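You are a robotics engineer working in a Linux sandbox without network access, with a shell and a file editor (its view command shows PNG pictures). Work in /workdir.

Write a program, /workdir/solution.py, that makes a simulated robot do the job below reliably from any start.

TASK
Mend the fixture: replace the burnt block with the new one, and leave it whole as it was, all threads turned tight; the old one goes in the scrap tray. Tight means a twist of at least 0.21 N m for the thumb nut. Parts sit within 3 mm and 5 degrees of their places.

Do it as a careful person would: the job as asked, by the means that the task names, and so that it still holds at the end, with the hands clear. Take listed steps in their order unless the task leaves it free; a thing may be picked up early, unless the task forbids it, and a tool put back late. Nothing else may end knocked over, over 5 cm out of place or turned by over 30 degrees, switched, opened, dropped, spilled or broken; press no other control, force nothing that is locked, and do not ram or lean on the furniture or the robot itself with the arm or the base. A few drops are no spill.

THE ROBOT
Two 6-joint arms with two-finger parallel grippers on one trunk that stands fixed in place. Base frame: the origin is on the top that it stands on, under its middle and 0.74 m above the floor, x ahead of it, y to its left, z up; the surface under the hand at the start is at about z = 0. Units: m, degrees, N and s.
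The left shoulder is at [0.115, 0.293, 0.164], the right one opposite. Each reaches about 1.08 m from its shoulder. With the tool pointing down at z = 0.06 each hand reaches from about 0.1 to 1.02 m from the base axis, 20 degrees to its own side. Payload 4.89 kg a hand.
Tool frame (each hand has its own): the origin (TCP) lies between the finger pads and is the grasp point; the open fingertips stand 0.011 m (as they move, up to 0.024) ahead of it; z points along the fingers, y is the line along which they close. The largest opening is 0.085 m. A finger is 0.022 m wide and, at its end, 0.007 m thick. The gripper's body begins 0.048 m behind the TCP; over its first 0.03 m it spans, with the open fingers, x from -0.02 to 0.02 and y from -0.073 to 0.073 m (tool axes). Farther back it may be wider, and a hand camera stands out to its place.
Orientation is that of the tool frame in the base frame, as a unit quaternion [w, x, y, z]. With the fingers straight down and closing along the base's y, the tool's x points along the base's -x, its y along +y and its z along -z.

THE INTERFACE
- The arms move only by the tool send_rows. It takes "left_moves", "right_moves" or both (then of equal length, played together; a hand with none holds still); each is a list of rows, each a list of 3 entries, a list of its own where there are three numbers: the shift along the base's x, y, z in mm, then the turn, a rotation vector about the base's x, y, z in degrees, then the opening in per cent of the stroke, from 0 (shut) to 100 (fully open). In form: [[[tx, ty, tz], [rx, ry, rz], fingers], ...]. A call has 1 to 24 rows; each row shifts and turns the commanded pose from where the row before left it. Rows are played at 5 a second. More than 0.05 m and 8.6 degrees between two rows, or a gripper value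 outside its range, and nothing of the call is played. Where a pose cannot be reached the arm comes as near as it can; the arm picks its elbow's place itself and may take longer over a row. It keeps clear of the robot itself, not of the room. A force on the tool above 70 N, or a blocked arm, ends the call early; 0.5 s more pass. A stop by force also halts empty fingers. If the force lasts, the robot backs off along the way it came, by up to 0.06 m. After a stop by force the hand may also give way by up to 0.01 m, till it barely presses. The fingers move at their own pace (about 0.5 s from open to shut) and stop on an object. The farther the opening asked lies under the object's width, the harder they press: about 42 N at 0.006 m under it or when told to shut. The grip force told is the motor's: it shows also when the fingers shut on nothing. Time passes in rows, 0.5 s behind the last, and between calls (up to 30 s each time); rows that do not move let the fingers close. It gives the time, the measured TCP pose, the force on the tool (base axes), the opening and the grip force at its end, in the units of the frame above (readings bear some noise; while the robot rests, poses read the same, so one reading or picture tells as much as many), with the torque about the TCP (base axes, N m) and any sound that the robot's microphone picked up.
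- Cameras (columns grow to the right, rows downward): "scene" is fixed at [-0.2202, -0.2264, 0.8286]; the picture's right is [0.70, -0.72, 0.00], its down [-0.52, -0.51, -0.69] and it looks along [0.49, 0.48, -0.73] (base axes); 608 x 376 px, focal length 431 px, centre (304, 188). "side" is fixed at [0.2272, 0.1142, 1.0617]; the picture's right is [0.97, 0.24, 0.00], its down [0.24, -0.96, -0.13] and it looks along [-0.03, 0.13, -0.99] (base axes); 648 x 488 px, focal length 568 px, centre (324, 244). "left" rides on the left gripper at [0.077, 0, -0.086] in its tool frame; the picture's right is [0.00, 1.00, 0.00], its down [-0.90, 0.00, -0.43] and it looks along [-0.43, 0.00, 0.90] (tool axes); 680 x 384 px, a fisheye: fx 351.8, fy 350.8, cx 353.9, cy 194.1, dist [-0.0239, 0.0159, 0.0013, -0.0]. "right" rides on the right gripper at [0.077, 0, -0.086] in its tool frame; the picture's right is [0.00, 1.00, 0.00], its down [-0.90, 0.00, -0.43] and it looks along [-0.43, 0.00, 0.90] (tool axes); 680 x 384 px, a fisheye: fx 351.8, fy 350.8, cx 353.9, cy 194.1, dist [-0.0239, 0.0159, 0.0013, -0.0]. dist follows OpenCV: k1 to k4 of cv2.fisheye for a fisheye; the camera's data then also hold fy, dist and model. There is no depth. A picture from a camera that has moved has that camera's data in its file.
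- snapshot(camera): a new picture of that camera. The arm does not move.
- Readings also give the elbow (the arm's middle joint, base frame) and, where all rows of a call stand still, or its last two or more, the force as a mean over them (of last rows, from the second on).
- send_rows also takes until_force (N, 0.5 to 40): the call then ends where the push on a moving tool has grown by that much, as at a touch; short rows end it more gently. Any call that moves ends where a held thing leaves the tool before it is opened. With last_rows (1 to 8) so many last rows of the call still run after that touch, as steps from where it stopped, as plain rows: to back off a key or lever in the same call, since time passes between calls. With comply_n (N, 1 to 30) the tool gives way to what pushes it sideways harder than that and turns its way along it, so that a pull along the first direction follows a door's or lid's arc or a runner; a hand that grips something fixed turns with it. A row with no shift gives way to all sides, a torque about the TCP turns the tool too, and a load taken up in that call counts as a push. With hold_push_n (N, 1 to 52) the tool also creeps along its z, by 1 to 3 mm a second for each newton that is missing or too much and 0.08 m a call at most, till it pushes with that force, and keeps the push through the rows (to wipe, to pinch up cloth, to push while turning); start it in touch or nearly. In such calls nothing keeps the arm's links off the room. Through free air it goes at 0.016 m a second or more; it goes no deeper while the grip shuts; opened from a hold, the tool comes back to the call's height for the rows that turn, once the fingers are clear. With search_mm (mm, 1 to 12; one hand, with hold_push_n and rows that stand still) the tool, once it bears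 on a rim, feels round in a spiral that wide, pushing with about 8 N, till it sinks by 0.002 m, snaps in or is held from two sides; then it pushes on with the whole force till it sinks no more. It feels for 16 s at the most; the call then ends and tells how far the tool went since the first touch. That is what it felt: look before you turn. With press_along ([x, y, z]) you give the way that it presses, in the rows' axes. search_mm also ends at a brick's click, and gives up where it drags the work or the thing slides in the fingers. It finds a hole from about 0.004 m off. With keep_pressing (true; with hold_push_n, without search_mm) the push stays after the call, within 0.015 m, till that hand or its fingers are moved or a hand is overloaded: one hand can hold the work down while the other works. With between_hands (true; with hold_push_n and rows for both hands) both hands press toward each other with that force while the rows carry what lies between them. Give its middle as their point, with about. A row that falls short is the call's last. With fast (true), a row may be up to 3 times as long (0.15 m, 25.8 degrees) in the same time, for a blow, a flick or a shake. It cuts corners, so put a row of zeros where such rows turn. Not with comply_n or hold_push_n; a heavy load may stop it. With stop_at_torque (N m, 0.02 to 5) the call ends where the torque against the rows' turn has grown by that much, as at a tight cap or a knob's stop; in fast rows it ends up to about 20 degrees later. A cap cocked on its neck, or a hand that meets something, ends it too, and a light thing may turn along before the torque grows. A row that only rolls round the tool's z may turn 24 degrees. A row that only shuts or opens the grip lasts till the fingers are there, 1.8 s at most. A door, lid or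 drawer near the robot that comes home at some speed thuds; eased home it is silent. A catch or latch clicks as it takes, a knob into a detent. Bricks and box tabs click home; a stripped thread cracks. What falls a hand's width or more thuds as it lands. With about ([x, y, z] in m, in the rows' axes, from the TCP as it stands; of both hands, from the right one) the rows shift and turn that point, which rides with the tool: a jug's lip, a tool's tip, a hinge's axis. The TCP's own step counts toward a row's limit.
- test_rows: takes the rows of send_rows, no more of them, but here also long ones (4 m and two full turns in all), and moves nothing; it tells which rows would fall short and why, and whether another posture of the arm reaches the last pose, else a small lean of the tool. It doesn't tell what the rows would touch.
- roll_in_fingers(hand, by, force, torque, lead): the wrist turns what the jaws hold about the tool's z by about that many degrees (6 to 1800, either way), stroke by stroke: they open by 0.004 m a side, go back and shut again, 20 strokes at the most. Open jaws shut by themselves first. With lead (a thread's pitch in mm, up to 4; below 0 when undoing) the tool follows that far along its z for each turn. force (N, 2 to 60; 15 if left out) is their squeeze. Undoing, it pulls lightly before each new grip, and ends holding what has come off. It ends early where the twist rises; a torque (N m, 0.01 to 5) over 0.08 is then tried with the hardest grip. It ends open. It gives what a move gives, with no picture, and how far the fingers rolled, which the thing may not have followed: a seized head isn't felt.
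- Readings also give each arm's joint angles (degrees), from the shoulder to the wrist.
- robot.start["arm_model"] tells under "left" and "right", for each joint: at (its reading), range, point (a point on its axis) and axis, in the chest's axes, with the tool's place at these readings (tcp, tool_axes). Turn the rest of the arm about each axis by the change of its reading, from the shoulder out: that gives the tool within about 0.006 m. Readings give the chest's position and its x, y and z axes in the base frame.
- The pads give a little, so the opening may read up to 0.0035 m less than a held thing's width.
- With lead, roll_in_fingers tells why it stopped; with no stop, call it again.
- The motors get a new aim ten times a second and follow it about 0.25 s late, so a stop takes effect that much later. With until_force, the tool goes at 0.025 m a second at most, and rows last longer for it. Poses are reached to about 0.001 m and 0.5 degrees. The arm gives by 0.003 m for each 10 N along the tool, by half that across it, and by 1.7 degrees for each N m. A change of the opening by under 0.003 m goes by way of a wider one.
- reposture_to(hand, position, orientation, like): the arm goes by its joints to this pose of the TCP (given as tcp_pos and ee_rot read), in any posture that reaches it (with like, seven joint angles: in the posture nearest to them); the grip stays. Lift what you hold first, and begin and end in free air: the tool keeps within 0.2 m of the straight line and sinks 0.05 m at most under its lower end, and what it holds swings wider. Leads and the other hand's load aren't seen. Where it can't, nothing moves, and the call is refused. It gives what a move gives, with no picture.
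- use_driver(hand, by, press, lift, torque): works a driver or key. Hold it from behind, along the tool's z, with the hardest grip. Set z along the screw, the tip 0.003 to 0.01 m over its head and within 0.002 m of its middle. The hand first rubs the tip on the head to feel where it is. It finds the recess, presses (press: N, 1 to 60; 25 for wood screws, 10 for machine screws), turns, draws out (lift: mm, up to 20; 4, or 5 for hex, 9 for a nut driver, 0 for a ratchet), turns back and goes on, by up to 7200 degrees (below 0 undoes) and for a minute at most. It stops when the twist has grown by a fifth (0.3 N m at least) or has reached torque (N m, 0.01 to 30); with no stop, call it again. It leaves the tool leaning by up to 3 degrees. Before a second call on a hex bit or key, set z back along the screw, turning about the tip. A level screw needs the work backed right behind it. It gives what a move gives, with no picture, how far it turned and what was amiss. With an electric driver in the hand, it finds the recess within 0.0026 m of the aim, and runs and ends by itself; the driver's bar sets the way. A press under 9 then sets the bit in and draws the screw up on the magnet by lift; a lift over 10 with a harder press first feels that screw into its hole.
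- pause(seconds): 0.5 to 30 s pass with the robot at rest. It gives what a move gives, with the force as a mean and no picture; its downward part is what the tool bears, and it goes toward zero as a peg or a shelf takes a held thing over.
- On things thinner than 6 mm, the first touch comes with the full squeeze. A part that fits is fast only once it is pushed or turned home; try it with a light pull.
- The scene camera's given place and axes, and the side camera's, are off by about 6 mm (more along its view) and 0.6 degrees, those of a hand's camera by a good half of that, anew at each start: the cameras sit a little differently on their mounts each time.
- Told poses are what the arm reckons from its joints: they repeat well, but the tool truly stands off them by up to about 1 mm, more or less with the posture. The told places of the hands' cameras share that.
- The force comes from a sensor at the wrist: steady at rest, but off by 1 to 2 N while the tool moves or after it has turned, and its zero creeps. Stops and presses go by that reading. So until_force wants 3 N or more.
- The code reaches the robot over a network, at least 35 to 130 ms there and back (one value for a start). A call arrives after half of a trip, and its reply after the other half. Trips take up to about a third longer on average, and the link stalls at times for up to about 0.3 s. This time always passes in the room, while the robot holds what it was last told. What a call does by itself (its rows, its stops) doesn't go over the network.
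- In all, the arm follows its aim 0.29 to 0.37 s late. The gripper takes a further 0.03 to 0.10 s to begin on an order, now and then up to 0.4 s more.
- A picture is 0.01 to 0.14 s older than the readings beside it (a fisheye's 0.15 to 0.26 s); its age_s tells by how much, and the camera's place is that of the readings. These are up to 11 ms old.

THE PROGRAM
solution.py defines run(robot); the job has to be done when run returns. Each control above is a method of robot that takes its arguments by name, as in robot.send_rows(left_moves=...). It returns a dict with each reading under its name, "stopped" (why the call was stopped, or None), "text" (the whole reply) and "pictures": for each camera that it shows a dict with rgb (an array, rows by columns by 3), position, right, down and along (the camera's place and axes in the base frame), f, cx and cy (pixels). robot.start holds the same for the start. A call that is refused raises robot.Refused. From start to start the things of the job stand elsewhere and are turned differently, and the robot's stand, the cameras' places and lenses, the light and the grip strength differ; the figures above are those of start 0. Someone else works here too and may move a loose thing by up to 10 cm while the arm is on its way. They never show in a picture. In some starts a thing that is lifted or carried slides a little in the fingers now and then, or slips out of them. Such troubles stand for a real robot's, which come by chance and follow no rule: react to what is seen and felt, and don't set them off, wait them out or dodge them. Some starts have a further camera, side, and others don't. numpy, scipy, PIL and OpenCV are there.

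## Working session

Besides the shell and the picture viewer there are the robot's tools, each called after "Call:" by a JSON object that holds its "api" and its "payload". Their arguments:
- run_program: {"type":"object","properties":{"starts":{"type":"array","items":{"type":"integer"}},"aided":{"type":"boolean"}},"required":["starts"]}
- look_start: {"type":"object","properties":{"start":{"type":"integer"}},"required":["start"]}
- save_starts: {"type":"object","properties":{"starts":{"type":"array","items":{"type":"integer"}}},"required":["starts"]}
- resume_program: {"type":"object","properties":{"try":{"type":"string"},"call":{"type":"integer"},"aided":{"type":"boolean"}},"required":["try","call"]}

Start 0 reads:
time: 0.0
left_tcp_pos: [0.5097, 0.4679, 0.3121]
left_ee_rot: [0.0, 0.0, 1.0, 0.0]
left_force: [0.0, 0.0, 0.0]
left_ft_torque: [0.0, 0.0, 0.0]
left_width: 0.0852
left_gripper_force: 0.1
left_joint angles: [-23.3, -8.0, 0.0, 102.5, 94.5, 90.0, -23.3]
left_elbow: [0.0091, 0.39, 0.585]
right_tcp_pos: [0.4741, 0.0266, 0.3217]
right_ee_rot: [0.0, 0.0, 1.0, 0.0]
right_force: [0.0, 0.0, 0.0]
right_ft_torque: [0.0, 0.0, 0.0]
right_width: 0.0852
right_gripper_force: 0.0
right_joint angles: [34.5, 13.9, 0.0, 77.9, 91.9, 90.0, 34.5]
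right_elbow: [0.14, -0.3561, 0.5771]
chest position: [0.0, 0.0, 0.164]
chest axes: [[1.0, -0.0002, 0.0], [0.0002, 1.0, 0.0], [0.0, 0.0, 1.0]]
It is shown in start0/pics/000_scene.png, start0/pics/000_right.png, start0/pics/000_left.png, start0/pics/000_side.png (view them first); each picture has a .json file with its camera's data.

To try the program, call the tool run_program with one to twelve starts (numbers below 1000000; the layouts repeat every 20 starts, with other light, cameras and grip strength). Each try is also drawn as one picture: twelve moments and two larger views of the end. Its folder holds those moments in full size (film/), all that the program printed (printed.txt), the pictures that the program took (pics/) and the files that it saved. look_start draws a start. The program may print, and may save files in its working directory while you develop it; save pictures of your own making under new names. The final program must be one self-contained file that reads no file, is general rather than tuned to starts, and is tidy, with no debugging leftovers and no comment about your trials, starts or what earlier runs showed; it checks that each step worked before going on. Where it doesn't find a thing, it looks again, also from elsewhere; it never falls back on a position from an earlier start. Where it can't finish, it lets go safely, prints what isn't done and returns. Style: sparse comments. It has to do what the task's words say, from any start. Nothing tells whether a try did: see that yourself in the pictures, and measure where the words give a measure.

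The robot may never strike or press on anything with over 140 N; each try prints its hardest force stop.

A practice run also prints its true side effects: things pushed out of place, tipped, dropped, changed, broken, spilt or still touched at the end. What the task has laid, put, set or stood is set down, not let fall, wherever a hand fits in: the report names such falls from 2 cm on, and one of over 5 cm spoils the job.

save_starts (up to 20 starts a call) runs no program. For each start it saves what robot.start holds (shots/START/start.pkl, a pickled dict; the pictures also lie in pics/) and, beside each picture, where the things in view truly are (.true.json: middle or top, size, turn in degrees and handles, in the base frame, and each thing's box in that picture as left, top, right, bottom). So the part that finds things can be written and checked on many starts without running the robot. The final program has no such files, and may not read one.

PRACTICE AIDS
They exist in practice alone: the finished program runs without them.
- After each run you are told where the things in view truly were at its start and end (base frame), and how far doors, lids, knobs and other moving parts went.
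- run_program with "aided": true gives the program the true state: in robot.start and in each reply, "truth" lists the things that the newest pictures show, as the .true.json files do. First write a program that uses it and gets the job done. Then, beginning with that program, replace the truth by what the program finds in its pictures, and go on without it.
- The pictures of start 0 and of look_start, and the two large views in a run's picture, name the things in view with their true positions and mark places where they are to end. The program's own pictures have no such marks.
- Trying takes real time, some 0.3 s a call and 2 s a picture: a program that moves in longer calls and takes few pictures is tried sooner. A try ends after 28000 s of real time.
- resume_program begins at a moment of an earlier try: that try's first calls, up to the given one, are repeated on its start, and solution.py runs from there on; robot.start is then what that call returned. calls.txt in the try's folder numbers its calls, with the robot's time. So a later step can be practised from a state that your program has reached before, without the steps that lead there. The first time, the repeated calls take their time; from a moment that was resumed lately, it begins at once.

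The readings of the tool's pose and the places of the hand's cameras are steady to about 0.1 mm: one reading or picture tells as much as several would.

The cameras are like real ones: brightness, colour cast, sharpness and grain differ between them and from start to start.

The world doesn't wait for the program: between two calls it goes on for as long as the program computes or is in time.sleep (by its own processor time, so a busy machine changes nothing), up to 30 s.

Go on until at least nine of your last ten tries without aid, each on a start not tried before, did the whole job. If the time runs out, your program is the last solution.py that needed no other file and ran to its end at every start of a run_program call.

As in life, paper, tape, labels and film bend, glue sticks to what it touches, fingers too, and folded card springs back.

```bash
cd /workdir; ls -laR . | head -50; cat start0/pics/*.json; nproc; free -g; python3 -V; pip list 2>/dev/null
```

```text
.:
total 16
drwxr-xr-x  4 agent agent 4096 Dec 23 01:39 .
drwxr-xr-x 22 root  root  4096 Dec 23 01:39 ..
drwxr-xr-x  2 agent agent 4096 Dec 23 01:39 pics
drwxr-xr-x  3 agent agent 4096 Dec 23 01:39 start0

./pics:
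total 8
drwxr-xr-x 2 agent agent 4096 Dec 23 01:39 .
drwxr-xr-x 4 agent agent 4096 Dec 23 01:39 ..

./start0:
total 12
drwxr-xr-x 3 agent agent 4096 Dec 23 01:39 .
drwxr-xr-x 4 agent agent 4096 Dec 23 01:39 ..
drwxr-xr-x 2 agent agent 4096 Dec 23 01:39 pics

./start0/pics:
total 1376
drwxr-xr-x 2 agent agent   4096 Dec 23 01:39 .
drwxr-xr-x 3 agent agent   4096 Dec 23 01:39 ..
-rw-r--r-- 1 agent agent    267 Jan  1  1970 000_left.json
-rw-r--r-- 1 agent agent 363351 Jan  1  1970 000_left.png
-rw-r--r-- 1 agent agent    269 Jan  1  1970 000_right.json
-rw-r--r-- 1 agent agent 299381 Jan  1  1970 000_right.png
-rw-r--r-- 1 agent agent    199 Jan  1  1970 000_scene.json
-rw-r--r-- 1 agent agent 288151 Jan  1  1970 000_scene.png
-rw-r--r-- 1 agent agent    196 Jan  1  1970 000_side.json
-rw-r--r-- 1 agent agent 425770 Jan  1  1970 000_side.png
{"position": [0.433, 0.4672, 0.3985], "right": [0.0005, 1.0, 0.0001], "down": [0.9031, -0.0005, 0.4294], "along": [0.4294, -0.0002, -0.9031], "f": 351.8, "cx": 353.9, "cy": 194.1, "fy": 350.8, "dist": [-0.0239, 0.0159, 0.0013, -0.0], "model": "fisheye", "age_s": 0.2}{"position": [0.3966, 0.0272, 0.4073], "right": [0.0007, 1.0, -0.0003], "down": [0.903, -0.0005, 0.4295], "along": [0.4295, -0.0006, -0.903], "f": 351.8, "cx": 353.9, "cy": 194.1, "fy": 350.8, "dist": [-0.0239, 0.0159, 0.0013, -0.0], "model": "fisheye", "age_s": 0.227}{"position": [-0.2202, -0.2264, 0.8286], "right": [0.6964, -0.7177, 0.0], "down": [-0.5206, -0.5052, -0.6883], "along": [0.494, 0.4793, -0.7254], "f": 430.7, "cx": 304.0, "cy": 188.0, "age_s": 0.084}{"position": [0.2272, 0.1142, 1.0617], "right": [0.9714, 0.2375, 0.0], "down": [0.2354, -0.9626, -0.1341], "along": [-0.0319, 0.1303, -0.991], "f": 568.2, "cx": 324.0, "cy": 244.0, "age_s": 0.116}2
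               total        used        free      shared  buff/cache   available
Mem:               3           0           3           0           0           3
Swap:              0           0           0
Python 3.13.15
```

View /workdir/start0/pics/000_scene.png

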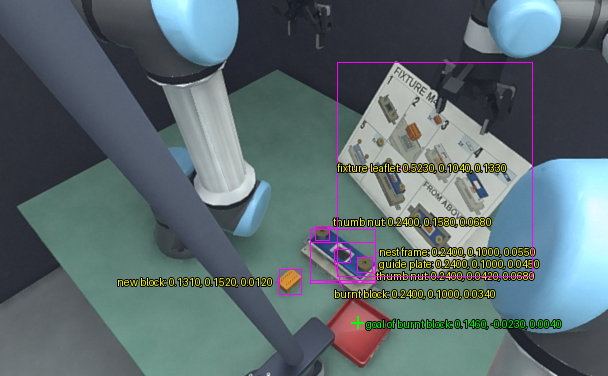

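View /workdir/start0/pics/000_right.png

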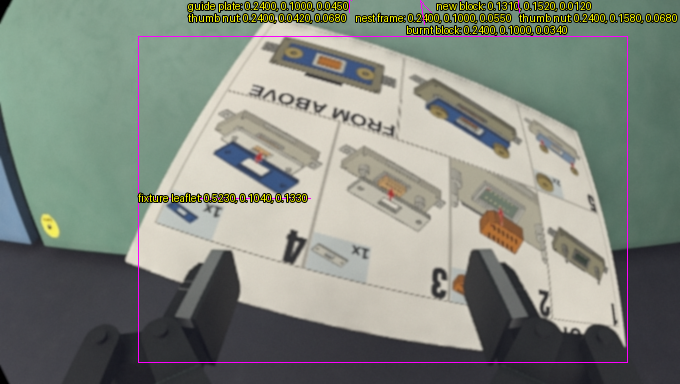

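View /workdir/start0/pics/000_left.png

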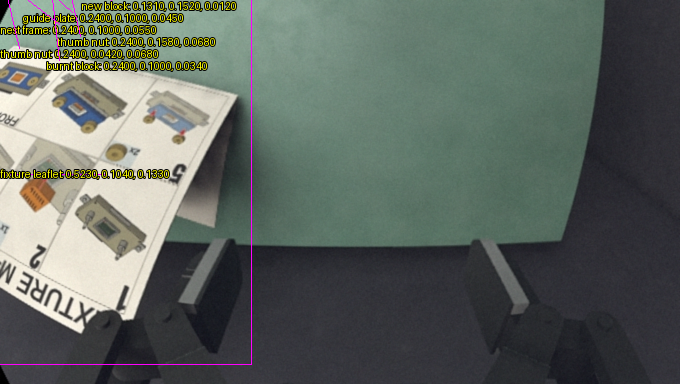

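View /workdir/start0/pics/000_side.png

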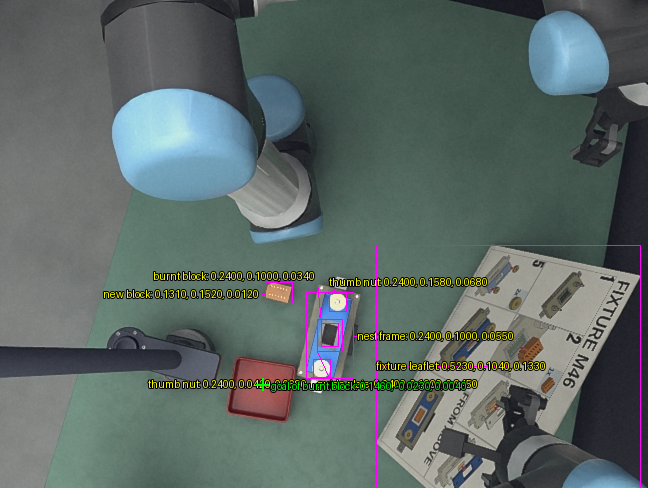

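Call:
{"api": "save_starts", "payload": {"starts": [0,1,2,3,4,5,6,7,8,9,10,11,12,13,14,15,16,17,18,19]}}

```text
shots/0: start.pkl, pics/000_scene.true.json, pics/000_right.true.json, pics/000_left.true.json, pics/000_side.true.json
shots/1: start.pkl, pics/000_scene.true.json, pics/000_right.true.json, pics/000_left.true.json, pics/000_side.true.json
shots/2: start.pkl, pics/000_scene.true.json, pics/000_right.true.json, pics/000_left.true.json, pics/000_side.true.json
shots/3: start.pkl, pics/000_scene.true.json, pics/000_right.true.json, pics/000_left.true.json, pics/000_side.true.json
shots/4: start.pkl, pics/000_scene.true.json, pics/000_right.true.json, pics/000_left.true.json, pics/000_side.true.json
shots/5: start.pkl, pics/000_scene.true.json, pics/000_right.true.json, pics/000_left.true.json, pics/000_side.true.json
shots/6: start.pkl, pics/000_scene.true.json, pics/000_right.true.json, pics/000_left.true.json, pics/000_side.true.json
shots/7: start.pkl, pics/000_scene.true.json, pics/000_right.true.json, pics/000_left.true.json, pics/000_side.true.json
shots/8: start.pkl, pics/000_scene.true.json, pics/000_right.true.json, pics/000_left.true.json, pics/000_side.true.json
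shots/9: start.pkl, pics/000_scene.true.json, pics/000_right.true.json, pics/000_left.true.json, pics/000_side.true.json
shots/10: start.pkl, pics/000_scene.true.json, pics/000_right.true.json, pics/000_left.true.json, pics/000_side.true.json
shots/11: start.pkl, pics/000_scene.true.json, pics/000_right.true.json, pics/000_left.true.json, pics/000_side.true.json
shots/12: start.pkl, pics/000_scene.true.json, pics/000_right.true.json, pics/000_left.true.json, pics/000_side.true.json
shots/13: start.pkl, pics/000_scene.true.json, pics/000_right.true.json, pics/000_left.true.json, pics/000_side.true.json
shots/14: start.pkl, pics/000_scene.true.json, pics/000_right.true.json, pics/000_left.true.json, pics/000_side.true.json
shots/15: start.pkl, pics/000_scene.true.json, pics/000_right.true.json, pics/000_left.true.json, pics/000_side.true.json
shots/16: start.pkl, pics/000_scene.true.json, pics/000_right.true.json, pics/000_left.true.json, pics/000_side.true.json
shots/17: start.pkl, pics/000_scene.true.json, pics/000_right.true.json, pics/000_left.true.json, pics/000_side.true.json
shots/18: start.pkl, pics/000_scene.true.json, pics/000_right.true.json, pics/000_left.true.json, pics/000_side.true.json
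shots/19: start.pkl, pics/000_scene.true.json, pics/000_right.true.json, pics/000_left.true.json, pics/000_side.true.json
```

```bash
cd /workdir; ls shots/0 shots/0/pics; cat shots/0/pics/000_scene.true.json; echo; python3 -c "
import pickle
d=pickle.load(open('shots/0/start.pkl','rb'))
for k,v in d.items():
    if k=='pictures':
        for c,p in v.items(): print(c,{a:(b if a!='rgb' else b.shape) for a,b in p.items()})
    else: print(k,repr(v))
import cv2,scipy,numpy; print(cv2.__version__,scipy.__version__,numpy.__version__)
"
```

```text
shots/0:
pics
start.pkl

shots/0/pics:
000_left.json
000_left.png
000_left.true.json
000_right.json
000_right.png
000_right.true.json
000_scene.json
000_scene.png
000_scene.true.json
000_side.json
000_side.png
000_side.true.json
{"time_s": 0.0, "things": [{"name": "new block", "centre": [0.131, 0.152, 0.012], "size": [0.044, 0.03, 0.024], "yaw": 180.0, "tilt": 0, "foot_top_z": [0.0, 0.024], "box": [279, 269, 301, 294]}, {"name": "guide plate", "centre": [0.24, 0.1, 0.045], "size": [0.14, 0.05, 0.01], "yaw": -90.0, "tilt": 0, "foot_top_z": [0.04, 0.05], "box": [310, 242, 375, 283]}, {"name": "nest frame", "centre": [0.24, 0.1, 0.055], "size": [0.14, 0.05, 0.01], "yaw": -90.0, "tilt": 0, "foot_top_z": [0.05, 0.06], "box": [310, 229, 375, 280]}, {"name": "thumb nut", "centre": [0.24, 0.158, 0.068], "size": [0.03, 0.03, 0.016], "yaw": -90.0, "tilt": 0, "foot_top_z": [0.06, 0.076], "box": [315, 226, 329, 240]}, {"name": "thumb nut", "centre": [0.24, 0.042, 0.068], "size": [0.03, 0.03, 0.016], "yaw": -90.0, "tilt": 0, "foot_top_z": [0.06, 0.076], "box": [357, 257, 372, 272]}, {"name": "burnt block", "centre": [0.24, 0.1, 0.034], "size": [0.044, 0.03, 0.024], "yaw": -90.0, "tilt": 0, "foot_top_z": [0.022, 0.046], "box": [334, 249, 350,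 262]}, {"name": "head scrap", "top": [0.146, -0.023, 0.004], "size": [0.104, 0.094], "yaw": 5.0}, {"name": "fixture leaflet", "centre": [0.523, 0.104, 0.133], "size": [0.42, 0.193, 0.265], "yaw": -108.0, "tilt": 0, "foot_top_z": [0.0, 0.265], "box": [337, 62, 532, 276]}]}
stopped None
text 'time: 0.0\nleft_tcp_pos: [0.5097, 0.4679, 0.3121]\nleft_ee_rot: [0.0, 0.0, 1.0, 0.0]\nleft_force: [0.0, 0.0, 0.0]\nleft_ft_torque: [0.0, 0.0, 0.0]\nleft_width: 0.0852\nleft_gripper_force: 0.1\nleft_joint angles: [-23.3, -8.0, 0.0, 102.5, 94.5, 90.0, -23.3]\nleft_elbow: [0.0091, 0.39, 0.585]\nright_tcp_pos: [0.4741, 0.0266, 0.3217]\nright_ee_rot: [0.0, 0.0, 1.0, 0.0]\nright_force: [0.0, 0.0, 0.0]\nright_ft_torque: [0.0, 0.0, 0.0]\nright_width: 0.0852\nright_gripper_force: 0.0\nright_joint angles: [34.5, 13.9, 0.0, 77.9, 91.9, 90.0, 34.5]\nright_elbow: [0.14, -0.3561, 0.5771]\nchest position: [0.0, 0.0, 0.164]\nchest axes: [[1.0, -0.0002, 0.0], [0.0002, 1.0, 0.0], [0.0, 0.0, 1.0]]'
time 0.0
left_tcp_pos [0.5097, 0.4679, 0.3121]
left_ee_rot [0.0, 0.0, 1.0, 0.0]
left_force [0.0, 0.0, 0.0]
left_ft_torque [0.0, 0.0, 0.0]
left_width 0.0852
left_gripper_force 0.1
left_joint angles [-23.3, -8.0, 0.0, 102.5, 94.5, 90.0, -23.3]
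left_elbow [0.0091, 0.39, 0.585]
right_tcp_pos [0.4741, 0.0266, 0.3217]
right_ee_rot [0.0, 0.0, 1.0, 0.0]
right_force [0.0, 0.0, 0.0]
right_ft_torque [0.0, 0.0, 0.0]
right_width 0.0852
right_gripper_force 0.0
right_joint angles [34.5, 13.9, 0.0, 77.9, 91.9, 90.0, 34.5]
right_elbow [0.14, -0.3561, 0.5771]
chest position [0.0, 0.0, 0.164]
chest axes [[1.0, -0.0002, 0.0], [0.0002, 1.0, 0.0], [0.0, 0.0, 1.0]]
scene {'position': array([-0.2202, -0.2264,  0.8286]), 'right': array([ 0.6964, -0.7177,  0.    ]), 'down': array([-0.5206, -0.5052, -0.6883]), 'along': array([ 0.494 ,  0.4793, -0.7254]), 'f': 430.7, 'cx': 304.0, 'cy': 188.0, 'age_s': 0.084, 'rgb': (376, 608, 3)}
right {'position': array([0.3966, 0.0272, 0.4073]), 'right': array([ 7.e-04,  1.e+00, -3.e-04]), 'down': array([ 9.030e-01, -5.000e-04,  4.295e-01]), 'along': array([ 4.295e-01, -6.000e-04, -9.030e-01]), 'f': 351.8, 'cx': 353.9, 'cy': 194.1, 'fy': 350.8, 'dist': array([-0.0239,  0.0159,  0.0013, -0.    ]), 'model': 'fisheye', 'age_s': 0.227, 'rgb': (384, 680, 3)}
left {'position': array([0.433 , 0.4672, 0.3985]), 'right': array([5.e-04, 1.e+00, 1.e-04]), 'down': array([ 9.031e-01, -5.000e-04,  4.294e-01]), 'along': array([ 4.294e-01, -2.000e-04, -9.031e-01]), 'f': 351.8, 'cx': 353.9, 'cy': 194.1, 'fy': 350.8, 'dist': array([-0.0239,  0.0159,  0.0013, -0.    ]), 'model': 'fisheye', 'age_s': 0.2, 'rgb': (384, 680, 3)}
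side {'position': array([0.2272, 0.1142, 1.0617]), 'right': array([0.9714, 0.2375, 0.    ]), 'down': array([ 0.2354, -0.9626, -0.1341]), 'along': array([-0.0319,  0.1303, -0.991 ]), 'f': 568.2, 'cx': 324.0, 'cy': 244.0, 'age_s': 0.116, 'rgb': (488, 648, 3)}
arm_model {'left': {'at': [-23.31, -7.97, 0.0, 102.48, 94.52, 90.01, -23.31], 'range': [[-170.0, 170.0], [-95.0, 112.0], [0.0, 0.0], [2.0, 164.0], [-66.0, 273.0], [-170.0, 170.0], [-175.0, 175.0]], 'point': [[0.06, 0.42, 0.0], [0.1146, 0.2933, 0.0], [0.1146, 0.2933, 0.0], [0.0086, 0.3902, 0.4209], [0.3675, 0.5449, 0.3901], [0.4178, 0.4283, 0.3901], [0.5096, 0.4679, 0.2902]], 'axis': [[0.0, 0.0, -1.0], [-0.3957, 0.9184, 0.0], [0.0, 0.0, 0.0], [-0.3957, 0.9184, 0.0], [0.3957, -0.9184, 0.0], [0.9184, 0.3957, 0.0004], [-0.0002, -0.0004, 1.0]], 'slides': [False, False, False, False, False, False, False], 'tcp': [0.5097, 0.4679, 0.1481], 'tool_axes': [[-1.0, 0.0, -0.0002], [0.0, 1.0, 0.0004], [0.0002, 0.0004, -1.0]]}, 'right': {'at': [34.47, 13.92, 0.0, 77.95, 91.89, 90.01, 34.48], 'range': [[-170.0, 170.0], [-95.0, 112.0], [0.0, 0.0], [2.0, 164.0], [-66.0, 273.0], [-170.0, 170.0], [-175.0, 175.0]], 'point': [[0.06, -0.42, 0.0], [-0.0181, -0.3062, 0.0], [-0.0181, -0.3062, 0.0], [0.1403, -0.3564, 0.4126], [0.4633, -0.1346, 0.3998], [0.3915, -0.0299, 0.3998], [0.4739, 0.0267, 0.2998]], 'axis': [[0.0, 0.0, 1.0], [-0.5659, 0.8244, 0.0], [0.0, 0.0, 0.0], [-0.5659, 0.8244, 0.0], [0.5659, -0.8244, 0.0], [-0.8244, -0.5659, -0.0004], [0.0004, 0.0001, -1.0]], 'slides': [False, False, False, False, False, False, False], 'tcp': [0.474, 0.0267, 0.1578], 'tool_axes': [[-1.0, 0.0002, -0.0004], [0.0002, 1.0, 0.0001], [0.0004, 0.0001, -1.0]]}}
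4.12.0 1.16.1 2.3.5
```

```bash
cd /workdir; mkdir -p v; cat > mont.py <<'E'
import pickle,json,numpy as np,cv2,glob
for s in range(20):
    d=pickle.load(open(f'shots/{s}/start.pkl','rb'))
    th={}
    for f in glob.glob(f'shots/{s}/pics/*.true.json'):
        for t in json.load(open(f))['things']:
            th[(t['name'],tuple(t.get('centre',t.get('top'))))]=t
    print(s,list(d['pictures']),d['left_tcp_pos'],d['right_tcp_pos'],d['chest position'],d['chest axes'][0],d['pictures']['scene']['position'],d['pictures']['scene']['rgb'].shape,d['pictures']['left']['rgb'].shape,d['pictures']['left']['f'],d['arm_model']['left']['point'][0],d['arm_model']['right']['point'][0])
    for k in sorted(th): print('    ',k,th[k]['size'],th[k]['yaw'],th[k].get('tilt'))
for cam in ['scene','side','left','right']:
  for h in range(2):
    ims=[]
    for s in range(h*10,h*10+10):
        d=pickle.load(open(f'shots/{s}/start.pkl','rb'))
        im=d['pictures'][cam]['rgb'][:,:,::-1].copy()
        im=cv2.resize(im,(640,420)); cv2.putText(im,str(s),(5,25),0,1,(0,255,255),2); ims.append(im)
    ims+= [ims[0]*0]*2
    cv2.imwrite(f'v/{cam}{h}.png',np.vstack([np.hstack(ims[i*3:i*3+3]) for i in range(4)]))
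E
python3 mont.py
```

```text
0 ['scene', 'right', 'left', 'side'] [0.5097, 0.4679, 0.3121] [0.4741, 0.0266, 0.3217] [0.0, 0.0, 0.164] [1.0, -0.0002, 0.0] [-0.2202 -0.2264  0.8286] (376, 608, 3) (384, 680, 3) 351.8 [0.06, 0.42, 0.0] [0.06, -0.42, 0.0]
     ('burnt block', (0.24, 0.1, 0.034)) [0.044, 0.03, 0.024] -90.0 0
     ('fixture leaflet', (0.523, 0.104, 0.133)) [0.42, 0.193, 0.265] -108.0 0
     ('guide plate', (0.24, 0.1, 0.045)) [0.14, 0.05, 0.01] -90.0 0
     ('head scrap', (0.146, -0.023, 0.004)) [0.104, 0.094] 5.0 None
     ('nest frame', (0.24, 0.1, 0.055)) [0.14, 0.05, 0.01] -90.0 0
     ('new block', (0.131, 0.152, 0.012)) [0.044, 0.03, 0.024] 180.0 0
     ('thumb nut', (0.24, 0.042, 0.068)) [0.03, 0.03, 0.016] -90.0 0
     ('thumb nut', (0.24, 0.158, 0.068)) [0.03, 0.03, 0.016] -90.0 0
1 ['scene', 'right', 'left', 'side'] [0.4846, 0.469, 0.349] [0.3878, -0.0138, 0.3628] [-0.0, 0.0001, 0.1639] [1.0, -0.0002, 0.0] [-0.1648 -0.2963  0.8949] (376, 608, 3) (384, 680, 3) 351.8 [0.06, 0.42, 0.0] [0.06, -0.42, 0.0]
     ('burnt block', (0.29, 0.15, 0.034)) [0.044, 0.03, 0.024] -90.0 0
     ('fixture leaflet', (0.53, 0.053, 0.133)) [0.42, 0.193, 0.265] -104.0 0
     ('guide plate', (0.29, 0.15, 0.045)) [0.14, 0.05, 0.01] -90.0 0
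     ('head scrap', (0.217, -0.173, 0.004)) [0.104, 0.094] 166.0 None
     ('nest frame', (0.29, 0.15, 0.055)) [0.14, 0.05, 0.01] -90.0 0
     ('new block', (0.311, -0.014, 0.012)) [0.044, 0.03, 0.024] 54.0 0
     ('scrap tray', (0.217, -0.173, 0.013)) [0.11, 0.1, 0.025] 166.0 0
     ('thumb nut', (0.29, 0.092, 0.068)) [0.03, 0.03, 0.016] -90.0 0
     ('thumb nut', (0.29, 0.208, 0.068)) [0.03, 0.03, 0.016] -90.0 0
2 ['scene', 'right', 'left', 'side'] [0.6013, 0.465, 0.319] [0.4683, -0.0784, 0.3556] [-0.0, -0.0, 0.164] [1.0, 0.0, 0.0] [0.0906 0.9046 0.6364] (376, 608, 3) (384, 680, 3) 351.8 [0.06, 0.42, 0.0] [0.06, -0.42, 0.0]
     ('burnt block', (0.34, 0.15, 0.034)) [0.044, 0.03, 0.024] -90.0 0
     ('fixture leaflet', (0.671, 0.1, 0.133)) [0.42, 0.193, 0.265] -87.0 0
     ('guide plate', (0.34, 0.15, 0.045)) [0.14, 0.05, 0.01] -90.0 0
     ('head scrap', (0.247, -0.082, 0.004)) [0.104, 0.094] 123.0 None
     ('nest frame', (0.34, 0.15, 0.055)) [0.14, 0.05, 0.01] -90.0 0
     ('new block', (0.485, 0.116, 0.012)) [0.044, 0.03, 0.024] -101.0 0
     ('scrap tray', (0.247, -0.082, 0.013)) [0.11, 0.1, 0.025] 123.0 0
     ('thumb nut', (0.34, 0.092, 0.068)) [0.03, 0.03, 0.016] -90.0 0
     ('thumb nut', (0.34, 0.208, 0.068)) [0.03, 0.03, 0.016] -90.0 0
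3 ['scene', 'right', 'left', 'side'] [0.6773, 0.3447, 0.2667] [0.5061, -0.2414, 0.3723] [-0.0, -0.0001, 0.164] [1.0, -0.0002, 0.0] [0.1171 0.7387 0.733 ] (376, 608, 3) (384, 680, 3) 351.8 [0.06, 0.42, 0.0] [0.06, -0.42, 0.0]
     ('burnt block', (0.29, 0.0, 0.034)) [0.044, 0.03, 0.024] -90.0 0
     ('fixture leaflet', (0.55, 0.037, 0.133)) [0.42, 0.193, 0.265] -106.0 0
     ('guide plate', (0.29, 0.0, 0.045)) [0.14, 0.05, 0.01] -90.0 0
     ('head scrap', (0.28, -0.191, 0.004)) [0.104, 0.094] 50.0 None
     ('nest frame', (0.29, 0.0, 0.055)) [0.14, 0.05, 0.01] -90.0 0
     ('new block', (0.233, 0.159, 0.012)) [0.044, 0.03, 0.024] 74.0 0
     ('scrap tray', (0.28, -0.191, 0.013)) [0.11, 0.1, 0.025] 50.0 0
     ('thumb nut', (0.29, -0.058, 0.068)) [0.03, 0.03, 0.016] -90.0 0
     ('thumb nut', (0.29, 0.058, 0.068)) [0.03, 0.03, 0.016] -90.0 0
4 ['scene', 'right', 'left', 'side'] [0.5872, 0.3375, 0.2957] [0.5546, -0.0839, 0.3637] [-0.0, 0.0, 0.1641] [1.0, 0.0, 0.0] [ 0.0821 -0.647   0.6495] (376, 608, 3) (384, 680, 3) 351.8 [0.06, 0.42, 0.0] [0.06, -0.42, 0.0]
     ('burnt block', (0.34, 0.1, 0.034)) [0.044, 0.03, 0.024] -90.0 0
     ('fixture leaflet', (0.573, 0.201, 0.133)) [0.42, 0.193, 0.265] -85.0 0
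     ('guide plate', (0.34, 0.1, 0.045)) [0.14, 0.05, 0.01] -90.0 0
     ('head scrap', (0.134, -0.072, 0.004)) [0.104, 0.094] 139.0 None
     ('nest frame', (0.34, 0.1, 0.055)) [0.14, 0.05, 0.01] -90.0 0
     ('new block', (0.409, -0.123, 0.012)) [0.044, 0.03, 0.024] 118.0 0
     ('thumb nut', (0.34, 0.042, 0.068)) [0.03, 0.03, 0.016] -90.0 0
     ('thumb nut', (0.34, 0.158, 0.068)) [0.03, 0.03, 0.016] -90.0 0
5 ['scene', 'right', 'left', 'side'] [0.6051, 0.2946, 0.3334] [0.5762, -0.2087, 0.2965] [0.0002, -0.0001, 0.1641] [1.0, -0.0002, 0.0] [0.0083 0.6727 0.7162] (376, 608, 3) (384, 680, 3) 351.8 [0.06, 0.42, 0.0] [0.06, -0.42, 0.0]
     ('burnt block', (0.29, 0.05, 0.034)) [0.044, 0.03, 0.024] -90.0 0
     ('fixture leaflet', (0.529, -0.018, 0.133)) [0.42, 0.193, 0.265] -95.0 0
     ('guide plate', (0.29, 0.05, 0.045)) [0.14, 0.05, 0.01] -90.0 0
     ('head scrap', (0.236, -0.145, 0.004)) [0.104, 0.094] 72.0 None
     ('nest frame', (0.29, 0.05, 0.055)) [0.14, 0.05, 0.01] -90.0 0
     ('new block', (0.368, -0.073, 0.012)) [0.044, 0.03, 0.024] 11.0 0
     ('thumb nut', (0.29, -0.008, 0.068)) [0.03, 0.03, 0.016] -90.0 0
     ('thumb nut', (0.29, 0.108, 0.068)) [0.03, 0.03, 0.016] -90.0 0
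6 ['scene', 'right', 'left', 'side'] [0.5416, 0.271, 0.3576] [0.5905, -0.236, 0.2977] [-0.0001, 0.0, 0.1639] [1.0, -0.0002, 0.0] [0.0889 0.7253 0.6941] (376, 608, 3) (384, 680, 3) 351.8 [0.06, 0.42, 0.0] [0.06, -0.42, 0.0]
     ('burnt block', (0.29, 0.05, 0.034)) [0.044, 0.03, 0.024] -90.0 0
     ('fixture leaflet', (0.563, 0.123, 0.133)) [0.42, 0.193, 0.265] -105.0 0
     ('guide plate', (0.29, 0.05, 0.045)) [0.14, 0.05, 0.01] -90.0 0
     ('head scrap', (0.18, -0.16, 0.004)) [0.104, 0.094] -79.0 None
     ('nest frame', (0.29, 0.05, 0.055)) [0.14, 0.05, 0.01] -90.0 0
     ('new block', (0.387, -0.143, 0.012)) [0.044, 0.03, 0.024] 20.0 0
     ('thumb nut', (0.29, -0.008, 0.068)) [0.03, 0.03, 0.016] -90.0 0
     ('thumb nut', (0.29, 0.108, 0.068)) [0.03, 0.03, 0.016] -90.0 0
7 ['scene', 'right', 'left', 'side'] [0.4675, 0.0826, 0.3694] [0.5568, -0.3339, 0.3697] [0.0002, 0.0001, 0.1641] [1.0, -0.0002, 0.0] [ 0.2603 -0.7832  0.725 ] (376, 608, 3) (384, 680, 3) 351.8 [0.06, 0.42, 0.0] [0.06, -0.42, 0.0]
     ('burnt block', (0.29, 0.0, 0.034)) [0.044, 0.03, 0.024] -90.0 0
     ('fixture leaflet', (0.499, 0.04, 0.133)) [0.42, 0.193, 0.265] -98.0 0
     ('guide plate', (0.29, 0.0, 0.045)) [0.14, 0.05, 0.01] -90.0 0
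     ('head scrap', (0.202, -0.291, 0.004)) [0.104, 0.094] 74.0 None
     ('nest frame', (0.29, 0.0, 0.055)) [0.14, 0.05, 0.01] -90.0 0
     ('new block', (0.185, -0.046, 0.012)) [0.044, 0.03, 0.024] -37.0 0
     ('thumb nut', (0.29, -0.058, 0.068)) [0.03, 0.03, 0.016] -90.0 0
     ('thumb nut', (0.29, 0.058, 0.068)) [0.03, 0.03, 0.016] -90.0 0
8 ['scene', 'right', 'left', 'side'] [0.4592, 0.3998, 0.3368] [0.5506, -0.1052, 0.3116] [-0.0001, 0.0001, 0.164] [1.0, 0.0, 0.0] [ 0.38  -0.375  0.854] (376, 608, 3) (384, 680, 3) 351.8 [0.06, 0.42, 0.0] [0.06, -0.42, 0.0]
     ('burnt block', (0.29, 0.1, 0.034)) [0.044, 0.03, 0.024] -90.0 0
     ('fixture leaflet', (0.552, 0.185, 0.133)) [0.42, 0.193, 0.265] -89.0 0
     ('guide plate', (0.29, 0.1, 0.045)) [0.14, 0.05, 0.01] -90.0 0
     ('head scrap', (0.211, -0.073, 0.004)) [0.104, 0.094] 132.0 None
     ('nest frame', (0.29, 0.1, 0.055)) [0.14, 0.05, 0.01] -90.0 0
     ('new block', (0.393, 0.171, 0.012)) [0.044, 0.03, 0.024] 177.0 0
     ('thumb nut', (0.29, 0.042, 0.068)) [0.03, 0.03, 0.016] -90.0 0
     ('thumb nut', (0.29, 0.158, 0.068)) [0.03, 0.03, 0.016] -90.0 0
9 ['scene', 'right', 'left', 'side'] [0.5535, 0.5211, 0.2724] [0.5596, -0.0323, 0.3053] [-0.0001, 0.0001, 0.164] [1.0, -0.0002, 0.0] [0.4689 0.7009 0.9092] (376, 608, 3) (384, 680, 3) 351.8 [0.06, 0.42, 0.0] [0.06, -0.42, 0.0]
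     ('burnt block', (0.29, 0.15, 0.034)) [0.044, 0.03, 0.024] -90.0 0
     ('fixture leaflet', (0.579, 0.038, 0.133)) [0.42, 0.193, 0.265] -102.0 0
     ('guide plate', (0.29, 0.15, 0.045)) [0.14, 0.05, 0.01] -90.0 0
     ('head scrap', (0.176, -0.129, 0.004)) [0.104, 0.094] -5.0 None
     ('nest frame', (0.29, 0.15, 0.055)) [0.14, 0.05, 0.01] -90.0 0
     ('new block', (0.394, -0.001, 0.012)) [0.044, 0.03, 0.024] -36.0 0
     ('thumb nut', (0.29, 0.092, 0.068)) [0.03, 0.03, 0.016] -90.0 0
     ('thumb nut', (0.29, 0.208, 0.068)) [0.03, 0.03, 0.016] -90.0 0
10 ['scene', 'right', 'left', 'side'] [0.6706, 0.4371, 0.2805] [0.5922, -0.2075, 0.2709] [0.0001, 0.0002, 0.1641] [1.0, -0.0002, 0.0] [0.0642 0.8354 0.6797] (376, 608, 3) (384, 680, 3) 351.8 [0.06, 0.42, 0.0] [0.06, -0.42, 0.0]
     ('burnt block', (0.34, 0.1, 0.034)) [0.044, 0.03, 0.024] -90.0 0
     ('fixture leaflet', (0.567, 0.164, 0.133)) [0.42, 0.193, 0.265] -96.0 0
     ('guide plate', (0.34, 0.1, 0.045)) [0.14, 0.05, 0.01] -90.0 0
     ('head scrap', (0.264, -0.101, 0.004)) [0.104, 0.094] 173.0 None
     ('nest frame', (0.34, 0.1, 0.055)) [0.14, 0.05, 0.01] -90.0 0
     ('new block', (0.411, -0.113, 0.012)) [0.044, 0.03, 0.024] 58.0 0
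     ('scrap tray', (0.264, -0.101, 0.013)) [0.11, 0.1, 0.025] 173.0 0
     ('thumb nut', (0.34, 0.042, 0.068)) [0.03, 0.03, 0.016] -90.0 0
     ('thumb nut', (0.34, 0.158, 0.068)) [0.03, 0.03, 0.016] -90.0 0
11 ['scene', 'right', 'left', 'side'] [0.6013, 0.2924, 0.3069] [0.5391, -0.1548, 0.3436] [-0.0001, 0.0001, 0.1641] [1.0, 0.0, 0.0] [-0.2513  0.2961  0.7658] (376, 608, 3) (384, 680, 3) 351.8 [0.06, 0.42, 0.0] [0.06, -0.42, 0.0]
     ('burnt block', (0.34, 0.05, 0.034)) [0.044, 0.03, 0.024] -90.0 0
     ('fixture leaflet', (0.579, 0.018, 0.133)) [0.42, 0.193, 0.265] -70.0 0
     ('guide plate', (0.34, 0.05, 0.045)) [0.14, 0.05, 0.01] -90.0 0
     ('head scrap', (0.292, -0.138, 0.004)) [0.104, 0.094] 155.0 None
     ('nest frame', (0.34, 0.05, 0.055)) [0.14, 0.05, 0.01] -90.0 0
     ('new block', (0.264, 0.038, 0.012)) [0.044, 0.03, 0.024] -168.0 0
     ('scrap tray', (0.292, -0.138, 0.013)) [0.11, 0.1, 0.025] 155.0 0
     ('thumb nut', (0.34, -0.008, 0.068)) [0.03, 0.03, 0.016] -90.0 0
     ('thumb nut', (0.34, 0.108, 0.068)) [0.03, 0.03, 0.016] -90.0 0
12 ['scene', 'right', 'left', 'side'] [0.4921, 0.4538, 0.3752] [0.586, -0.1084, 0.267] [-0.0, 0.0002, 0.164] [1.0, -0.0002, 0.0] [0.7062 0.5871 0.8136] (376, 608, 3) (384, 680, 3) 351.8 [0.06, 0.42, 0.0] [0.06, -0.42, 0.0]
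     ('burnt block', (0.34, 0.15, 0.034)) [0.044, 0.03, 0.024] -90.0 0
     ('fixture leaflet', (0.554, 0.15, 0.133)) [0.42, 0.193, 0.265] -76.0 0
     ('guide plate', (0.34, 0.15, 0.045)) [0.14, 0.05, 0.01] -90.0 0
     ('head scrap', (0.368, -0.181, 0.004)) [0.104, 0.094] -98.0 None
     ('nest frame', (0.34, 0.15, 0.055)) [0.14, 0.05, 0.01] -90.0 0
     ('new block', (0.331, -0.017, 0.012)) [0.044, 0.03, 0.024] 27.0 0
     ('scrap tray', (0.368, -0.181, 0.013)) [0.11, 0.1, 0.025] -98.0 0
     ('thumb nut', (0.34, 0.092, 0.068)) [0.03, 0.03, 0.016] -90.0 0
     ('thumb nut', (0.34, 0.208, 0.068)) [0.03, 0.03, 0.016] -90.0 0
13 ['scene', 'right', 'left', 'side'] [0.6394, 0.235, 0.2932] [0.5073, -0.2395, 0.2754] [0.0001, 0.0001, 0.1641] [1.0, -0.0002, 0.0] [0.1799 0.7588 0.616 ] (376, 608, 3) (384, 680, 3) 351.8 [0.06, 0.42, 0.0] [0.06, -0.42, 0.0]
     ('burnt block', (0.34, 0.05, 0.034)) [0.044, 0.03, 0.024] -90.0 0
     ('fixture leaflet', (0.635, -0.048, 0.133)) [0.42, 0.193, 0.265] -95.0 0
     ('guide plate', (0.34, 0.05, 0.045)) [0.14, 0.05, 0.01] -90.0 0
     ('head scrap', (0.349, -0.139, 0.004)) [0.104, 0.094] 8.0 None
     ('nest frame', (0.34, 0.05, 0.055)) [0.14, 0.05, 0.01] -90.0 0
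     ('new block', (0.191, -0.206, 0.012)) [0.044, 0.03, 0.024] -106.0 0
     ('scrap tray', (0.349, -0.139, 0.013)) [0.11, 0.1, 0.025] 8.0 0
     ('thumb nut', (0.34, -0.008, 0.068)) [0.03, 0.03, 0.016] -90.0 0
     ('thumb nut', (0.34, 0.108, 0.068)) [0.03, 0.03, 0.016] -90.0 0
14 ['scene', 'right', 'left', 'side'] [0.5214, 0.2073, 0.2691] [0.5414, -0.1484, 0.338] [0.0001, -0.0, 0.164] [1.0, 0.0, 0.0] [0.0135 0.6533 0.6428] (376, 608, 3) (384, 680, 3) 351.8 [0.06, 0.42, 0.0] [0.06, -0.42, 0.0]
     ('burnt block', (0.34, 0.05, 0.034)) [0.044, 0.03, 0.024] -90.0 0
     ('fixture leaflet', (0.553, 0.051, 0.133)) [0.42, 0.193, 0.265] -89.0 0
     ('guide plate', (0.34, 0.05, 0.045)) [0.14, 0.05, 0.01] -90.0 0
     ('head scrap', (0.187, 0.019, 0.004)) [0.104, 0.094] -55.0 None
     ('nest frame', (0.34, 0.05, 0.055)) [0.14, 0.05, 0.01] -90.0 0
     ('new block', (0.286, -0.159, 0.012)) [0.044, 0.03, 0.024] 72.0 0
     ('thumb nut', (0.34, -0.008, 0.068)) [0.03, 0.03, 0.016] -90.0 0
     ('thumb nut', (0.34, 0.108, 0.068)) [0.03, 0.03, 0.016] -90.0 0
15 ['scene', 'right', 'left', 'side'] [0.556, 0.0736, 0.3379] [0.5419, -0.3216, 0.367] [-0.0001, -0.0001, 0.1639] [1.0, -0.0002, 0.0] [0.3334 0.3881 0.868 ] (376, 608, 3) (384, 680, 3) 351.8 [0.06, 0.42, 0.0] [0.06, -0.42, 0.0]
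     ('burnt block', (0.24, 0.0, 0.034)) [0.044, 0.03, 0.024] -90.0 0
     ('fixture leaflet', (0.49, -0.075, 0.133)) [0.42, 0.193, 0.265] -101.0 0
     ('guide plate', (0.24, 0.0, 0.045)) [0.14, 0.05, 0.01] -90.0 0
     ('head scrap', (0.168, -0.277, 0.004)) [0.104, 0.094] -116.0 None
     ('nest frame', (0.24, 0.0, 0.055)) [0.14, 0.05, 0.01] -90.0 0
     ('new block', (0.164, -0.141, 0.012)) [0.044, 0.03, 0.024] 74.0 0
     ('thumb nut', (0.24, -0.058, 0.068)) [0.03, 0.03, 0.016] -90.0 0
     ('thumb nut', (0.24, 0.058, 0.068)) [0.03, 0.03, 0.016] -90.0 0
16 ['scene', 'right', 'left', 'side'] [0.5083, 0.4649, 0.3222] [0.3877, 0.0237, 0.3657] [0.0, -0.0001, 0.1638] [1.0, 0.0, 0.0] [ 0.4459 -0.7799  0.9952] (376, 608, 3) (384, 680, 3) 351.8 [0.06, 0.42, 0.0] [0.06, -0.42, 0.0]
     ('burnt block', (0.29, 0.15, 0.034)) [0.044, 0.03, 0.024] -90.0 0
     ('fixture leaflet', (0.492, 0.28, 0.133)) [0.42, 0.193, 0.265] -85.0 0
     ('guide plate', (0.29, 0.15, 0.045)) [0.14, 0.05, 0.01] -90.0 0
     ('head scrap', (0.334, -0.105, 0.004)) [0.104, 0.094] -103.0 None
     ('nest frame', (0.29, 0.15, 0.055)) [0.14, 0.05, 0.01] -90.0 0
     ('new block', (0.152, 0.053, 0.012)) [0.044, 0.03, 0.024] 170.0 0
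     ('scrap tray', (0.334, -0.105, 0.013)) [0.11, 0.1, 0.025] -103.0 0
     ('thumb nut', (0.29, 0.092, 0.068)) [0.03, 0.03, 0.016] -90.0 0
     ('thumb nut', (0.29, 0.208, 0.068)) [0.03, 0.03, 0.016] -90.0 0
17 ['scene', 'right', 'left', 'side'] [0.5104, 0.2329, 0.3694] [0.6007, -0.1892, 0.2891] [0.0, -0.0001, 0.1638] [1.0, -0.0002, 0.0] [0.3039 0.5779 0.7137] (376, 608, 3) (384, 680, 3) 351.8 [0.06, 0.42, 0.0] [0.06, -0.42, 0.0]
     ('burnt block', (0.34, 0.1, 0.034)) [0.044, 0.03, 0.024] -90.0 0
     ('fixture leaflet', (0.634, 0.005, 0.133)) [0.42, 0.193, 0.265] -85.0 0
     ('guide plate', (0.34, 0.1, 0.045)) [0.14, 0.05, 0.01] -90.0 0
     ('head scrap', (0.368, -0.207, 0.004)) [0.104, 0.094] -121.0 None
     ('nest frame', (0.34, 0.1, 0.055)) [0.14, 0.05, 0.01] -90.0 0
     ('new block', (0.472, -0.068, 0.012)) [0.044, 0.03, 0.024] -155.0 0
     ('scrap tray', (0.368, -0.207, 0.013)) [0.11, 0.1, 0.025] -121.0 0
     ('thumb nut', (0.34, 0.042, 0.068)) [0.03, 0.03, 0.016] -90.0 0
     ('thumb nut', (0.34, 0.158, 0.068)) [0.03, 0.03, 0.016] -90.0 0
18 ['scene', 'right', 'left', 'side'] [0.5284, 0.3327, 0.3392] [0.5564, -0.0711, 0.2694] [-0.0001, 0.0, 0.1639] [1.0, -0.0002, 0.0] [0.1988 0.8849 1.0447] (376, 608, 3) (384, 680, 3) 351.8 [0.06, 0.42, 0.0] [0.06, -0.42, 0.0]
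     ('burnt block', (0.29, 0.15, 0.034)) [0.044, 0.03, 0.024] -90.0 0
     ('fixture leaflet', (0.592, 0.025, 0.133)) [0.42, 0.193, 0.265] -94.0 0
     ('guide plate', (0.29, 0.15, 0.045)) [0.14, 0.05, 0.01] -90.0 0
     ('head scrap', (0.261, -0.204, 0.004)) [0.104, 0.094] -118.0 None
     ('nest frame', (0.29, 0.15, 0.055)) [0.14, 0.05, 0.01] -90.0 0
     ('new block', (0.4, -0.06, 0.012)) [0.044, 0.03, 0.024] 140.0 0
     ('scrap tray', (0.261, -0.204, 0.013)) [0.11, 0.1, 0.025] -118.0 0
     ('thumb nut', (0.29, 0.092, 0.068)) [0.03, 0.03, 0.016] -90.0 0
     ('thumb nut', (0.29, 0.208, 0.068)) [0.03, 0.03, 0.016] -90.0 0
19 ['scene', 'right', 'left', 'side'] [0.5226, 0.5515, 0.3158] [0.3856, 0.0465, 0.363] [-0.0001, -0.0, 0.1639] [1.0, -0.0002, 0.0] [-0.1438 -0.2976  0.9326] (376, 608, 3) (384, 680, 3) 351.8 [0.06, 0.42, 0.0] [0.06, -0.42, 0.0]
     ('burnt block', (0.34, 0.2, 0.034)) [0.044, 0.03, 0.024] -90.0 0
     ('fixture leaflet', (0.579, 0.223, 0.133)) [0.42, 0.193, 0.265] -89.0 0
     ('guide plate', (0.34, 0.2, 0.045)) [0.14, 0.05, 0.01] -90.0 0
     ('head scrap', (0.31, -0.146, 0.004)) [0.104, 0.094] -87.0 None
     ('nest frame', (0.34, 0.2, 0.055)) [0.14, 0.05, 0.01] -90.0 0
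     ('new block', (0.153, 0.076, 0.012)) [0.044, 0.03, 0.024] -64.0 0
     ('scrap tray', (0.31, -0.146, 0.013)) [0.11, 0.1, 0.025] -87.0 0
     ('thumb nut', (0.34, 0.142, 0.068)) [0.03, 0.03, 0.016] -90.0 0
     ('thumb nut', (0.34, 0.258, 0.068)) [0.03, 0.03, 0.016] -90.0 0
```

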